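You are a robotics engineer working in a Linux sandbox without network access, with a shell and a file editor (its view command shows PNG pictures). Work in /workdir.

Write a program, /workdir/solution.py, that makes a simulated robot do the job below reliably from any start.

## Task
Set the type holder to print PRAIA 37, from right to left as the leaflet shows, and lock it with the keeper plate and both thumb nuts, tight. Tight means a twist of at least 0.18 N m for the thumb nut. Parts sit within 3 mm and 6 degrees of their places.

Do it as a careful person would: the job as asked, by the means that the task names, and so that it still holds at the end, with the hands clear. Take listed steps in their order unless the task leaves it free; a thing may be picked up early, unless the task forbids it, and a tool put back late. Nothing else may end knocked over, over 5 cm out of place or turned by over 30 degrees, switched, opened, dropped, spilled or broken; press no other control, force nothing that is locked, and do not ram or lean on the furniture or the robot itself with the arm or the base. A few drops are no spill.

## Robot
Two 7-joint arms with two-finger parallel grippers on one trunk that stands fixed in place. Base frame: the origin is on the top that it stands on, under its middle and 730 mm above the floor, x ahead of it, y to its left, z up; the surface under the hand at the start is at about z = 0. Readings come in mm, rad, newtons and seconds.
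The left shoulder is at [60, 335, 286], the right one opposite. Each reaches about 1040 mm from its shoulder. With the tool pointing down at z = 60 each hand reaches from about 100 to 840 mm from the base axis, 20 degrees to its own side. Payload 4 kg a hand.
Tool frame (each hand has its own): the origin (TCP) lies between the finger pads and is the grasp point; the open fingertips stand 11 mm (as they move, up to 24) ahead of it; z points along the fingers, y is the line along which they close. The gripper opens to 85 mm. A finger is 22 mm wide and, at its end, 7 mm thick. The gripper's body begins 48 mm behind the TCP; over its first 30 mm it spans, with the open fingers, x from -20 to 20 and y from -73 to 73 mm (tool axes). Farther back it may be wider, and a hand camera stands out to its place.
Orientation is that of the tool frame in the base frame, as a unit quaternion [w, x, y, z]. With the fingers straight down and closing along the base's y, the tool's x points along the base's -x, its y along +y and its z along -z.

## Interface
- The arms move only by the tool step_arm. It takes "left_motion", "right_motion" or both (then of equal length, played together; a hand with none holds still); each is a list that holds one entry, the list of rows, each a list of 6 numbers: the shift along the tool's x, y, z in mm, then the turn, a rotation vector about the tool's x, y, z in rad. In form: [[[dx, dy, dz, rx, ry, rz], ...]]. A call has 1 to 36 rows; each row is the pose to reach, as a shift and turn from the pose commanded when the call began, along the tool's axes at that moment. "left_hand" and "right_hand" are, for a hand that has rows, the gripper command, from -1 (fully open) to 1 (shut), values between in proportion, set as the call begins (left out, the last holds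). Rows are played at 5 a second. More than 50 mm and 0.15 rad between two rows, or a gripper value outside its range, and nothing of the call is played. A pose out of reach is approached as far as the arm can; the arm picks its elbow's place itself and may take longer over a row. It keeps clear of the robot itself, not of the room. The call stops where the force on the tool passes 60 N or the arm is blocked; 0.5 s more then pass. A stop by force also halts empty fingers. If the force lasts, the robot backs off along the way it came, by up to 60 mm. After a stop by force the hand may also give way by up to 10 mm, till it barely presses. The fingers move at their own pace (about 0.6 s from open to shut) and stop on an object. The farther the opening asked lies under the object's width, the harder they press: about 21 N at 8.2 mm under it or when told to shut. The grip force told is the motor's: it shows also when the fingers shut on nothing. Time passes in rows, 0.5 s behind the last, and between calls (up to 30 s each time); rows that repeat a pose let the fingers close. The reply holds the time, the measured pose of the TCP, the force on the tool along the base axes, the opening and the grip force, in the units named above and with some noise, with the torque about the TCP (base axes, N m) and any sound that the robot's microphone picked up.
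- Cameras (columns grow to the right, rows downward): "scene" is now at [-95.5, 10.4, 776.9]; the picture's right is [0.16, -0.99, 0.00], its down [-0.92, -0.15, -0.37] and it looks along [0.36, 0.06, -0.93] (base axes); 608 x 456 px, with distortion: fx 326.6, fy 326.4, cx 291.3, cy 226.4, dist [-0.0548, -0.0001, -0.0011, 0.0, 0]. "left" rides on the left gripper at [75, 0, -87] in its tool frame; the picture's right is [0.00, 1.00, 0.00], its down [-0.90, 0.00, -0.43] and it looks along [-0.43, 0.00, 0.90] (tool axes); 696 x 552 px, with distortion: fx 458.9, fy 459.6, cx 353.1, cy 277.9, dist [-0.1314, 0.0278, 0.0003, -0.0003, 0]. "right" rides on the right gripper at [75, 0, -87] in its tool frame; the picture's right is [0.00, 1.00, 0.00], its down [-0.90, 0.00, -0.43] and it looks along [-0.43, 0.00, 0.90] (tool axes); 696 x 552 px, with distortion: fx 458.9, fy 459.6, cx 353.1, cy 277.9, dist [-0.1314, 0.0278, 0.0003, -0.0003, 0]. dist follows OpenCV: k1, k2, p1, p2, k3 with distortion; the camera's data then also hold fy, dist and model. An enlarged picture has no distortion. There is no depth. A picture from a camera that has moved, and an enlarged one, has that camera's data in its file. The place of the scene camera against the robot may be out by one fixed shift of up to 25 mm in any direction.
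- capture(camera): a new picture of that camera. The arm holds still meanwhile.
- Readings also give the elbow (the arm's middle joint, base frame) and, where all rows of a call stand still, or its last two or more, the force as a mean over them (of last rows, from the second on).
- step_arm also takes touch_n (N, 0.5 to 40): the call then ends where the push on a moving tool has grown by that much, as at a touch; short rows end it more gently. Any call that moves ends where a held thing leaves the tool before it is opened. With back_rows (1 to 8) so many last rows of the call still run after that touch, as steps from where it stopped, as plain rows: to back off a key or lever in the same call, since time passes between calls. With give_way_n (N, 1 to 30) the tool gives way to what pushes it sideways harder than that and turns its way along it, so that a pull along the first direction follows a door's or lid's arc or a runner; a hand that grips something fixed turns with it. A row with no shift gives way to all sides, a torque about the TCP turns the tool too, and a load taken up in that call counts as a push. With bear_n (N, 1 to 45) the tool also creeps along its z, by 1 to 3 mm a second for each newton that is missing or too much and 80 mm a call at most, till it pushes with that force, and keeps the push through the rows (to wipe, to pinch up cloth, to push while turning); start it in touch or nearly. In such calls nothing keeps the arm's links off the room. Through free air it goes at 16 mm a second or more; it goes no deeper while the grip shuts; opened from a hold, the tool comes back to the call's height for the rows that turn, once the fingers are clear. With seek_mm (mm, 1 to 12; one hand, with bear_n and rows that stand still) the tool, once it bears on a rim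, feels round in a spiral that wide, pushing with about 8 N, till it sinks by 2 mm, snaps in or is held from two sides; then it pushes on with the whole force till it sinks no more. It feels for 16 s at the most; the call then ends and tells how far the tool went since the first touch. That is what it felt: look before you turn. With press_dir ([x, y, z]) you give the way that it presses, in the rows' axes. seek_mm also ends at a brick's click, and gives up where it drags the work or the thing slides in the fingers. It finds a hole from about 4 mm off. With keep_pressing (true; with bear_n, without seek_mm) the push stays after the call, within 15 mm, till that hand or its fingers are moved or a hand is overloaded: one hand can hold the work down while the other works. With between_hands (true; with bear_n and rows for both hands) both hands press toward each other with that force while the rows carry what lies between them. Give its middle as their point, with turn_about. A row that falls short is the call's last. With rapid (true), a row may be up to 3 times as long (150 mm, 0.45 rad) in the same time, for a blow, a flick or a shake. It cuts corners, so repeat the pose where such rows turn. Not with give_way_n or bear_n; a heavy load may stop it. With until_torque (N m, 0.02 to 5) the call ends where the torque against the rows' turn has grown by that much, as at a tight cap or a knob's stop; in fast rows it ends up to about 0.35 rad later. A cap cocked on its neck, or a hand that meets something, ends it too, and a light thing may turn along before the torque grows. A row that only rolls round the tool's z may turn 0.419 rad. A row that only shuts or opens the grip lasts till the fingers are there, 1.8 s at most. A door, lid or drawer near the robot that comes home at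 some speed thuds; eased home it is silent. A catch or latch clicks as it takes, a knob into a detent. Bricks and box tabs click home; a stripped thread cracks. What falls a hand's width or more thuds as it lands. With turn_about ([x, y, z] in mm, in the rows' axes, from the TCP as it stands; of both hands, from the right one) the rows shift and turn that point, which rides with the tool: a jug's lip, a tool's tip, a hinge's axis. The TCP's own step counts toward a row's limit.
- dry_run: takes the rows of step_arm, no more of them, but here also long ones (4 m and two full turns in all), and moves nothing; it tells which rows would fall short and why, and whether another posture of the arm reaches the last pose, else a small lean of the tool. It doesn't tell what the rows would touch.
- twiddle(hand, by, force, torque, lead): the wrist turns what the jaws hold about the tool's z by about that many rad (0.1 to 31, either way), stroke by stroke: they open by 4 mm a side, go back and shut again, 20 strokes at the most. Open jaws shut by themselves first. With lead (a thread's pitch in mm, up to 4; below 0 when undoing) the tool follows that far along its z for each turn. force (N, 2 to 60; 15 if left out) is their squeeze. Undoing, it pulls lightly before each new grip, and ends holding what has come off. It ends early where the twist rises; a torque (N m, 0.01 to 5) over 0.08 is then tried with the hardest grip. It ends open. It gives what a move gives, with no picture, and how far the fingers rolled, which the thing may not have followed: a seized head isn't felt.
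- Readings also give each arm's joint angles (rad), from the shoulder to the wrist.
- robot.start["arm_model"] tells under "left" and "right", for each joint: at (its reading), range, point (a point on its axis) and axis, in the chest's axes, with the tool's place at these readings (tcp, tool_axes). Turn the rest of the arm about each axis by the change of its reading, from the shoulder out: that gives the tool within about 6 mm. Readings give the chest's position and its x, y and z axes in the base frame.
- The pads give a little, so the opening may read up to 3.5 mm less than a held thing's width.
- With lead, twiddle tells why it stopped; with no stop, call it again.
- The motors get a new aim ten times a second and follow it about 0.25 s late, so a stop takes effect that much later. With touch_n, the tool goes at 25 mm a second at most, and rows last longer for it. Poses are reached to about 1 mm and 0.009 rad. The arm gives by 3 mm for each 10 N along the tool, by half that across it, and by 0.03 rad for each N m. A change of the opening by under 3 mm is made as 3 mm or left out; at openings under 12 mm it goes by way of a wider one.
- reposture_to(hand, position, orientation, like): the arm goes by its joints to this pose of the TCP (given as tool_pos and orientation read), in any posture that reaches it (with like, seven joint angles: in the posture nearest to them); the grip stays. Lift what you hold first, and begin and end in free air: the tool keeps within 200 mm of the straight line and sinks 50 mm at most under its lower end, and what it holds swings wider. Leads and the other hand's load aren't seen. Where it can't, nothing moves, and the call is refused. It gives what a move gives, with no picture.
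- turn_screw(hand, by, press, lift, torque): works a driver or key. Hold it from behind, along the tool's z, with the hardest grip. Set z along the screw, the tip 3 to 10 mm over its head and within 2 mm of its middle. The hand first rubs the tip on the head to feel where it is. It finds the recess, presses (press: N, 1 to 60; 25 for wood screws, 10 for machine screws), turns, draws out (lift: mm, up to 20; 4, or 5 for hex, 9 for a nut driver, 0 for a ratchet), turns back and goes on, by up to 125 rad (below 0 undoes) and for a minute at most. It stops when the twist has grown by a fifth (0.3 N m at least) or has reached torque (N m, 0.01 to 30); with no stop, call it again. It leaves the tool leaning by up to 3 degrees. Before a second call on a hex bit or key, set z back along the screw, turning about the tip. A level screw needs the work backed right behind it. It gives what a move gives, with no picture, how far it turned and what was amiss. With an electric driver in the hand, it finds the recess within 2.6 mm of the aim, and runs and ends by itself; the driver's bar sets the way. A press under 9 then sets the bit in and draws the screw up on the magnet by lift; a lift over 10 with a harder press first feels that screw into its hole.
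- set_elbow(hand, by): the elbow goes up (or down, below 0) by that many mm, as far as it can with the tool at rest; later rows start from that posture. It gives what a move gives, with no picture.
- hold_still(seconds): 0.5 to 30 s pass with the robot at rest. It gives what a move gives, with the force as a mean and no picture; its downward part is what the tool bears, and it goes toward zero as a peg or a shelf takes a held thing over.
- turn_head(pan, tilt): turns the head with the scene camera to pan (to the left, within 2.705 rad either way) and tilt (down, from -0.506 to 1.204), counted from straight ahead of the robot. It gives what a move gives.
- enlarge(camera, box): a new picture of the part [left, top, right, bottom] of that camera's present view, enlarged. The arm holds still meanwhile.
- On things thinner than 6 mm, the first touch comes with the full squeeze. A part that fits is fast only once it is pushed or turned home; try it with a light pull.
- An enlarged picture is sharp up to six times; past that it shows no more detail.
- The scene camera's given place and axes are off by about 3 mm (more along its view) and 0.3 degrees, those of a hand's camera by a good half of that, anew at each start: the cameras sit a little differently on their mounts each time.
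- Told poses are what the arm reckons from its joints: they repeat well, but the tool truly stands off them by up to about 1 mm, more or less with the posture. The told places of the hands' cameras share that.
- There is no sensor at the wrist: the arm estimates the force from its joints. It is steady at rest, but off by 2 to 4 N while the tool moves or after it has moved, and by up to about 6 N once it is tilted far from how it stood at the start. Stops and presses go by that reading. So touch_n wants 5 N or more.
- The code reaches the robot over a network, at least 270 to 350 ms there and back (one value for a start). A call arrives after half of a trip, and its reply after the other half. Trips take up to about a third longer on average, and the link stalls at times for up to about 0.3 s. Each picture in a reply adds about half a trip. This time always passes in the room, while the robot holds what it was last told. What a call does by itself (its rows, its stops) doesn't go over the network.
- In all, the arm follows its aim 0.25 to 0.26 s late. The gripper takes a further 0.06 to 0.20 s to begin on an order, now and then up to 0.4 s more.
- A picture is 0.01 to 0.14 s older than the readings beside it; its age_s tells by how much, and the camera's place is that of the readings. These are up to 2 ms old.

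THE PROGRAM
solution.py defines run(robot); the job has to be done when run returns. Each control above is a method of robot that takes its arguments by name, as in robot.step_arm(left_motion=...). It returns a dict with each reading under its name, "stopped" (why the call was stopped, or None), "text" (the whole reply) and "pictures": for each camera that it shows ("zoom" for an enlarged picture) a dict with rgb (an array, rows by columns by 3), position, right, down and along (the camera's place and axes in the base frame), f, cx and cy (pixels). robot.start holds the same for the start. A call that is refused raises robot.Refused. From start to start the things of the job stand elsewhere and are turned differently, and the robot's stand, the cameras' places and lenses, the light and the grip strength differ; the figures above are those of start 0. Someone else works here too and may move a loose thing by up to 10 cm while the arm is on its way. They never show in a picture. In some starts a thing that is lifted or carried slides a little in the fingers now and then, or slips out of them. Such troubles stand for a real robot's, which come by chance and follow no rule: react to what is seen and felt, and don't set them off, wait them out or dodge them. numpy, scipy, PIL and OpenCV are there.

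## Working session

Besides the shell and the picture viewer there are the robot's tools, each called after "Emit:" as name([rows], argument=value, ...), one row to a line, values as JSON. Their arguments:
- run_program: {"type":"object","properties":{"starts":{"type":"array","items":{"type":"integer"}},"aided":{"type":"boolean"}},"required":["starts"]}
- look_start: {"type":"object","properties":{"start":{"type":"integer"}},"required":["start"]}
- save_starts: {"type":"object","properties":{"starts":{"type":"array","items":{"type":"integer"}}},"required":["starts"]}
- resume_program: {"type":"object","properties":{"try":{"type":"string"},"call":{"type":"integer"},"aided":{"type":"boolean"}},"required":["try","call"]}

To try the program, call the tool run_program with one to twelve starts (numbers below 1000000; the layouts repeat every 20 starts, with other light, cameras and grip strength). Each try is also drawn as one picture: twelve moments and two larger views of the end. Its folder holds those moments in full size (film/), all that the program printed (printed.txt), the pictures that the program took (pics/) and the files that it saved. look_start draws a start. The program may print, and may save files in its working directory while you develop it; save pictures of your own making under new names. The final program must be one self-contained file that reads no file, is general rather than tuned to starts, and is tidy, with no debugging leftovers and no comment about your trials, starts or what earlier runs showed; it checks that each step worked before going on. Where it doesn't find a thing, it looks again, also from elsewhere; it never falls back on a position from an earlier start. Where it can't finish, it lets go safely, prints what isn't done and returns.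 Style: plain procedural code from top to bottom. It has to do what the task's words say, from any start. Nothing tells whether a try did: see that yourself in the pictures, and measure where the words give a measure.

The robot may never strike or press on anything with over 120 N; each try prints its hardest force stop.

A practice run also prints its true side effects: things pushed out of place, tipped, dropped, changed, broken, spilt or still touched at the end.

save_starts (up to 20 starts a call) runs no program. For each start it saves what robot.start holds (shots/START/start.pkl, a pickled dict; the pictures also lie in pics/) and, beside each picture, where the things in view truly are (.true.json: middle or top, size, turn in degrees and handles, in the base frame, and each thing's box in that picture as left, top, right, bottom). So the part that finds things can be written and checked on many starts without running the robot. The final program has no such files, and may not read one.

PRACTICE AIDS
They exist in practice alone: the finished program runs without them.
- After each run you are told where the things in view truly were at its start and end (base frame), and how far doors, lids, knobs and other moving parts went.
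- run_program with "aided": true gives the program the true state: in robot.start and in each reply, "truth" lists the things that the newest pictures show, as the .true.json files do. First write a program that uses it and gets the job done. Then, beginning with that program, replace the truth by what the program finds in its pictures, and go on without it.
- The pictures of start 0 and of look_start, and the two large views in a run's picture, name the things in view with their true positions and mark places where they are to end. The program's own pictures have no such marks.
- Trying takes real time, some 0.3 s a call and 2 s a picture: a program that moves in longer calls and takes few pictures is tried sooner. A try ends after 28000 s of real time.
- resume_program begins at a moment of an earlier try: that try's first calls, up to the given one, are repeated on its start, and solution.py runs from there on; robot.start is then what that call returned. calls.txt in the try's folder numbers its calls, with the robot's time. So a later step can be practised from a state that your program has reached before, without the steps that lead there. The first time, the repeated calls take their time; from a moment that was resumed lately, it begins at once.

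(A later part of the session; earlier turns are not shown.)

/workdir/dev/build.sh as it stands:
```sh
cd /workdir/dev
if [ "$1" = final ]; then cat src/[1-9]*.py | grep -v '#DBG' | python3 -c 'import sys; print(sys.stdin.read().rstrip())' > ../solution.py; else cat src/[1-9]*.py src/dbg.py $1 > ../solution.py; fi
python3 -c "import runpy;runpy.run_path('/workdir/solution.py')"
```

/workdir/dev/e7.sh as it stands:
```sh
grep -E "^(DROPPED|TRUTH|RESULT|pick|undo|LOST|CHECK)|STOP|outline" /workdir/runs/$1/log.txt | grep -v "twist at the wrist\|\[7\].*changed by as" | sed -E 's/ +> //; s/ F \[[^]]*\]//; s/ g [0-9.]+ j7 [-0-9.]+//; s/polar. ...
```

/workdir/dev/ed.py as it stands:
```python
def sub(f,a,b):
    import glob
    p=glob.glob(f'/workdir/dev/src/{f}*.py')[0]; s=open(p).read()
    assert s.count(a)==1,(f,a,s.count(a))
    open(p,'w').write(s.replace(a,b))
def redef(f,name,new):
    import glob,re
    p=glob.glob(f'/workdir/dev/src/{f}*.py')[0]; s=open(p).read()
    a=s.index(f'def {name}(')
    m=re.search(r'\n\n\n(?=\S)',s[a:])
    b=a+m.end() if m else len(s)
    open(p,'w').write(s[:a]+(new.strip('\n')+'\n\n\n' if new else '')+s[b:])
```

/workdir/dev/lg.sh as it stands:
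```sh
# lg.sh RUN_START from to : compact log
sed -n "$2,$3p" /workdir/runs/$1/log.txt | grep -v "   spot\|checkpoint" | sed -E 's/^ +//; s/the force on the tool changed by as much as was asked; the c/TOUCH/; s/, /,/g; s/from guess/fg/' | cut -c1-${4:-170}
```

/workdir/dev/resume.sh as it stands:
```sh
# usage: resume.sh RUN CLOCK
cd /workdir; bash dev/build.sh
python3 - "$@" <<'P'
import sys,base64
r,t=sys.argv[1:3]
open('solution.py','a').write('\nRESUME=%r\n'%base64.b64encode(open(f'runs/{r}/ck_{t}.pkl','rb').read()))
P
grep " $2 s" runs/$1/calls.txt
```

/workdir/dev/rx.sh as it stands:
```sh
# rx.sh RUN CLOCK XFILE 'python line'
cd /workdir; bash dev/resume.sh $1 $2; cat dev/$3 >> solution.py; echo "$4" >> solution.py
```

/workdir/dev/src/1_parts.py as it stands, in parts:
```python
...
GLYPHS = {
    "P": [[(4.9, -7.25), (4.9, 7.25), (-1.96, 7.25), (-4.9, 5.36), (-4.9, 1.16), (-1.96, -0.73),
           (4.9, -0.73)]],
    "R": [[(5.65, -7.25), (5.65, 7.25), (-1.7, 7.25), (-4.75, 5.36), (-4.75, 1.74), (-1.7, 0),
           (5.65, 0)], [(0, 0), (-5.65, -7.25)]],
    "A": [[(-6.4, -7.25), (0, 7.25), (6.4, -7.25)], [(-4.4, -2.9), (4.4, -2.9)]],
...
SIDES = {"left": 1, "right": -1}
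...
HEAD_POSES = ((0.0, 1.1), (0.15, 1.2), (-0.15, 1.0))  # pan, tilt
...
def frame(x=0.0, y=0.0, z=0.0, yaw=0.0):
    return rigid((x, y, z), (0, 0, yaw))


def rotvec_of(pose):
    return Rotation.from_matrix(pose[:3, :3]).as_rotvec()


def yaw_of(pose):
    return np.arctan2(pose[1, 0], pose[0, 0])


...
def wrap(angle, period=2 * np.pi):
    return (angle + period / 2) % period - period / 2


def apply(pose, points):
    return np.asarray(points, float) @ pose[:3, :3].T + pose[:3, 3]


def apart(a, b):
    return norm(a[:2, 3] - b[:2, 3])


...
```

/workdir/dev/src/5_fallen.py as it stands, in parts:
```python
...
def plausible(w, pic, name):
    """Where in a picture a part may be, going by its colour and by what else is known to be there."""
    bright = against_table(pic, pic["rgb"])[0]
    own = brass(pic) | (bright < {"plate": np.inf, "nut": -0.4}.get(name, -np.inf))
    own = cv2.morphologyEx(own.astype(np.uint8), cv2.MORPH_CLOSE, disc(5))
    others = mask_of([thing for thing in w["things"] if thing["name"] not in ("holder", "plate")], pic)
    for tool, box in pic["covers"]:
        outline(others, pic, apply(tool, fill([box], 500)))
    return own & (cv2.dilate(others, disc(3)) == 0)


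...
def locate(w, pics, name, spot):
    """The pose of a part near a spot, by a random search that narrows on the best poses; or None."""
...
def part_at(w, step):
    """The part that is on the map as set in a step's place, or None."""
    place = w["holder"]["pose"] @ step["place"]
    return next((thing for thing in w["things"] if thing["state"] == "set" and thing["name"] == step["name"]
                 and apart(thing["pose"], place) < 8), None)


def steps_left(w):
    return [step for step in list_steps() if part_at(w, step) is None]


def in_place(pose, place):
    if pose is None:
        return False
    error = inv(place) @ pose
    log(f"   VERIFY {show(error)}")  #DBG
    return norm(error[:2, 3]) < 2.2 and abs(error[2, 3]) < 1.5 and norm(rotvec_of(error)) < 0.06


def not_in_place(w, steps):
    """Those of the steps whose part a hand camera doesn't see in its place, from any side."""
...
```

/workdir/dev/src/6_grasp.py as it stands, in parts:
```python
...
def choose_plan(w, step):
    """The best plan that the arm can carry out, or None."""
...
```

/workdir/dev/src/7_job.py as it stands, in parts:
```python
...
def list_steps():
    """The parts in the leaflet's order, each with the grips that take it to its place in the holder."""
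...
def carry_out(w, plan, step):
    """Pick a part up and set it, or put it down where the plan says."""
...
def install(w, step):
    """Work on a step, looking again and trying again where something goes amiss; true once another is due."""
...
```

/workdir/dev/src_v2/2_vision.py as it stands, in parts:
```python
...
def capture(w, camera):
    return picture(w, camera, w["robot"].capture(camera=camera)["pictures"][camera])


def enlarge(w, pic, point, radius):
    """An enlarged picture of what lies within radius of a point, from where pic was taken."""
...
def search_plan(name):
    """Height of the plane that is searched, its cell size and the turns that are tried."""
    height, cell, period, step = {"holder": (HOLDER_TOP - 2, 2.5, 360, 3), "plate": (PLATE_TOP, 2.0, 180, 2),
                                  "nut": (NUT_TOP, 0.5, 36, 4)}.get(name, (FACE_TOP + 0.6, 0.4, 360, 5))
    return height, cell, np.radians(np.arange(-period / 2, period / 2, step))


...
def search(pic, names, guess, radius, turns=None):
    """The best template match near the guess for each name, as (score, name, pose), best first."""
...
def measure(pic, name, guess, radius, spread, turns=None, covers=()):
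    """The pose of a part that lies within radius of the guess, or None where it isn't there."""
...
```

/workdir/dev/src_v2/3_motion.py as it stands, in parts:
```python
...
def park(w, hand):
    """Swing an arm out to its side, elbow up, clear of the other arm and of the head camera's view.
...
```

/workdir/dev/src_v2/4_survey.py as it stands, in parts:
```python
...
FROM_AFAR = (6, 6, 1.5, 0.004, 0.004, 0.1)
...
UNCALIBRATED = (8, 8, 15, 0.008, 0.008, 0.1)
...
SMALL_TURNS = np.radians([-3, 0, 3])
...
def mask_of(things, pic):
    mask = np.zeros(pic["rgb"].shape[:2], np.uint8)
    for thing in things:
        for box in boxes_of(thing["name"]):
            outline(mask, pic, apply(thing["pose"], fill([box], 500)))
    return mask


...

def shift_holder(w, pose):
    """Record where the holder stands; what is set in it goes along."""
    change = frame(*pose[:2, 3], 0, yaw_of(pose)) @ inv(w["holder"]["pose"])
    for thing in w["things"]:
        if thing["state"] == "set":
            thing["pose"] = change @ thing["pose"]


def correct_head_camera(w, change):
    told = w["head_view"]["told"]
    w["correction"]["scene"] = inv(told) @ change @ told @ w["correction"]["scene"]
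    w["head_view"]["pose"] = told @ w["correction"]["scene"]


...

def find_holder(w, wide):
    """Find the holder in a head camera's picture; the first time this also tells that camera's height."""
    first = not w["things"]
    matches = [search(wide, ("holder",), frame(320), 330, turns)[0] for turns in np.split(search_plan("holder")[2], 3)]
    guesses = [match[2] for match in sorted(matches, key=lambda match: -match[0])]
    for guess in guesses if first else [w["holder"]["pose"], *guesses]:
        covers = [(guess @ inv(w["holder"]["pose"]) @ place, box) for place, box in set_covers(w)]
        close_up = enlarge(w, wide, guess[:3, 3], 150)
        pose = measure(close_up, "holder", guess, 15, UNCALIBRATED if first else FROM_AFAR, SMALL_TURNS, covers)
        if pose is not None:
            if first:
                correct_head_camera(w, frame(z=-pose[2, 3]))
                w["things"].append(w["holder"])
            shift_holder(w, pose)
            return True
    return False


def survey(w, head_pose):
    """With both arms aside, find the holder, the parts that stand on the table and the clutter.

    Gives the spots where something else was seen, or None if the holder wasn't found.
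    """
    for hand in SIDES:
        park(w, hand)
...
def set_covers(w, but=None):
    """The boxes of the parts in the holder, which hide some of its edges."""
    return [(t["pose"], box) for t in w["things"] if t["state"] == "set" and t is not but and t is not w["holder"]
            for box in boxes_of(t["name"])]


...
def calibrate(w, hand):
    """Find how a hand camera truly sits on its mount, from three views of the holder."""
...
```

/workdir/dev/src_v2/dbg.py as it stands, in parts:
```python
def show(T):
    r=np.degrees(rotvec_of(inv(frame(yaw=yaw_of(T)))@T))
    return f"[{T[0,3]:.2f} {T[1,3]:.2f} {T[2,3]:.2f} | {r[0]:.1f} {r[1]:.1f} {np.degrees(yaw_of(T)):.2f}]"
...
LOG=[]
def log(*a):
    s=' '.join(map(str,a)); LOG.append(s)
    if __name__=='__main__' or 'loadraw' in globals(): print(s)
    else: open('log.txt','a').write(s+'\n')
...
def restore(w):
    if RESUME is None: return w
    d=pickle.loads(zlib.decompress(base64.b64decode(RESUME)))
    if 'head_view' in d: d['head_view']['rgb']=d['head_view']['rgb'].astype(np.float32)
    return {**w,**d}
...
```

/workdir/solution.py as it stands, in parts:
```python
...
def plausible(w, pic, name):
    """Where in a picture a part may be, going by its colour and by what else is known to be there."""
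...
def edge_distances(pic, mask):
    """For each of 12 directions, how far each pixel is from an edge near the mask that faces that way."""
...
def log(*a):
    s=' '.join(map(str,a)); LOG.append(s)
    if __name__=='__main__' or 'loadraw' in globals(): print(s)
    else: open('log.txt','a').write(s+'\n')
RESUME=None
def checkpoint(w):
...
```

```bash
cd /workdir && sed -i 's/\^(DROPPED|TRUTH|RESULT|outline|pick|undo|LOST|CHECK)|STOP/^(DROPPED|TRUTH|RESULT|pick|undo|LOST|CHECK)|STOP|outline/' dev/e7.sh && grep -n "outline" runs/034_start237/log.txt | cut -c1-150; n=$(grep -n DROPPED runs/034_start237/log.txt | tail -1 | cut -d: -f1); bash dev/lg.sh 034_start237 $n 9999 140 | grep -v "^> t\|^reposture\|^outline" | head -30; ls runs/034_start237 | grep views
```

```text
136:   outline plate quality 0.84 middle [326.7 112.8  14.9] tilt 32 z [-0.53 -0.03  0.85] x [ 0.04 -1.   -0.  ] low 0.1
284:   outline plate quality 0.62 middle [360.1 117.   38. ] tilt 37 z [-0.6  -0.03  0.8 ] x [ 0.04 -1.    0.  ] low 22.0
435:   outline plate quality 0.40 middle [378.1  98.1  41.5] tilt 11 z [-0.16 -0.09  0.98] x [-0.08  0.99  0.08] low 26.4
439:   outline plate quality 0.25 middle [443.5 122.    7.1] tilt 3 z [-0.   -0.05  1.  ] x [1.   0.06 0.  ] low 1.6
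443:   outline plate quality 0.34 middle [552.7 164.3  21.8] tilt 50 z [-0.77 -0.02  0.64] x [-0.01  1.    0.02] low 0.7
447:   outline plate quality 0.18 middle [ 331.2 -220.1    7.4] tilt 5 z [ 0.08 -0.01  1.  ] x [-0.01  1.    0.01] low 0.8
DROPPED (1,-3,30,0.045)
LOST
TRUTH [('keeper plate',[0.3,-3.6,43.0],3,10)] []
measure holder: holder score 0.86 share 0.58 [381.12 120.49 0.66 | 0.2 0.0 -88.51] fg [0.00 1.51 0.66 | 0.2 0.0 -0.91]
measure holder: holder score 0.87 share 0.57 [381.61 120.45 0.03 | 0.1 0.1 -88.42] fg [0.44 -2.17 0.03 | 0.1 0.1 -1.42]
measure holder: holder score 0.48 share 0.60 [381.24 120.46 0.54 | -0.2 -0.0 91.52] fg [-2.91 2.54 0.54 | -0.2 -0.0 -1.48]
measure holder: holder score 0.49 share 0.20 [62.41 4.09 -0.56 | 0.0 -0.0 0.44] fg [-0.09 1.59 -0.56 | 0.0 -0.0 0.44]
measure holder: holder score 0.86 share 0.57 [381.12 120.44 0.66 | 0.2 0.0 -88.50] fg [0.05 1.51 0.66 | 0.2 0.0 -0.90]
measure holder: holder score 0.87 share 0.57 [381.51 120.43 0.22 | 0.2 0.0 -88.39] fg [0.46 -2.27 0.22 | 0.2 0.0 -1.39]
measure holder: holder score 0.48 share 0.63 [381.24 120.44 0.54 | -0.2 -0.0 91.53] fg [-2.93 2.54 0.54 | -0.2 -0.0 -1.47]
measure plate: plate score 0.71 share 0.59 [402.01 122.03 0.03 | 0.1 -0.0 -86.32] fg [122.01 122.03 0.03 | 0.1 -0.0 -86.32]
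measure holder: holder score 0.43 share 0.55 [379.54 120.39 0.24 | -0.1 -0.2 92.30] fg [-0.01 1.70 0.24 | -0.1 -0.2 0.77]
measure plate: plate score 0.66 share 0.23 [383.54 116.04 22.20 | -0.0 0.0 95.39] fg [-4.46 -2.18 0.20 | -0.0 0.0 3.86]
CHECK not seen: ['plate']
measure holder: holder score 0.45 share 0.65 [379.72 120.42 0.02 | 0.0 -0.0 92.42] fg [0.02 1.53 0.02 | 0.0 -0.0 0.89]
measure plate: plate score 0.45 share 0.50 [371.78 120.13 23.76 | 0.2 0.1 96.25] fg [0.06 7.96 1.73 | 0.2 0.2 3.83]
CHECK not seen: ['plate']
measure holder: holder score 0.45 share 0.50 [379.98 120.21 0.33 | 0.0 -0.0 92.46] fg [-0.19 1.27 0.33 | 0.0 -0.0 0.93]
measure plate: plate score 0.33 share 0.13 [376.66 115.50 22.16 | 0.0 0.0 88.95] fg [-4.82 4.72 0.16 | 0.0 0.0 -2.59]
CHECK not seen: ['plate']
RESULT (1,-3,30,0.045) False
views_1009.pkl
views_1028.pkl
views_536.pkl
views_753.pkl
views_969.pkl
views_989.pkl
```

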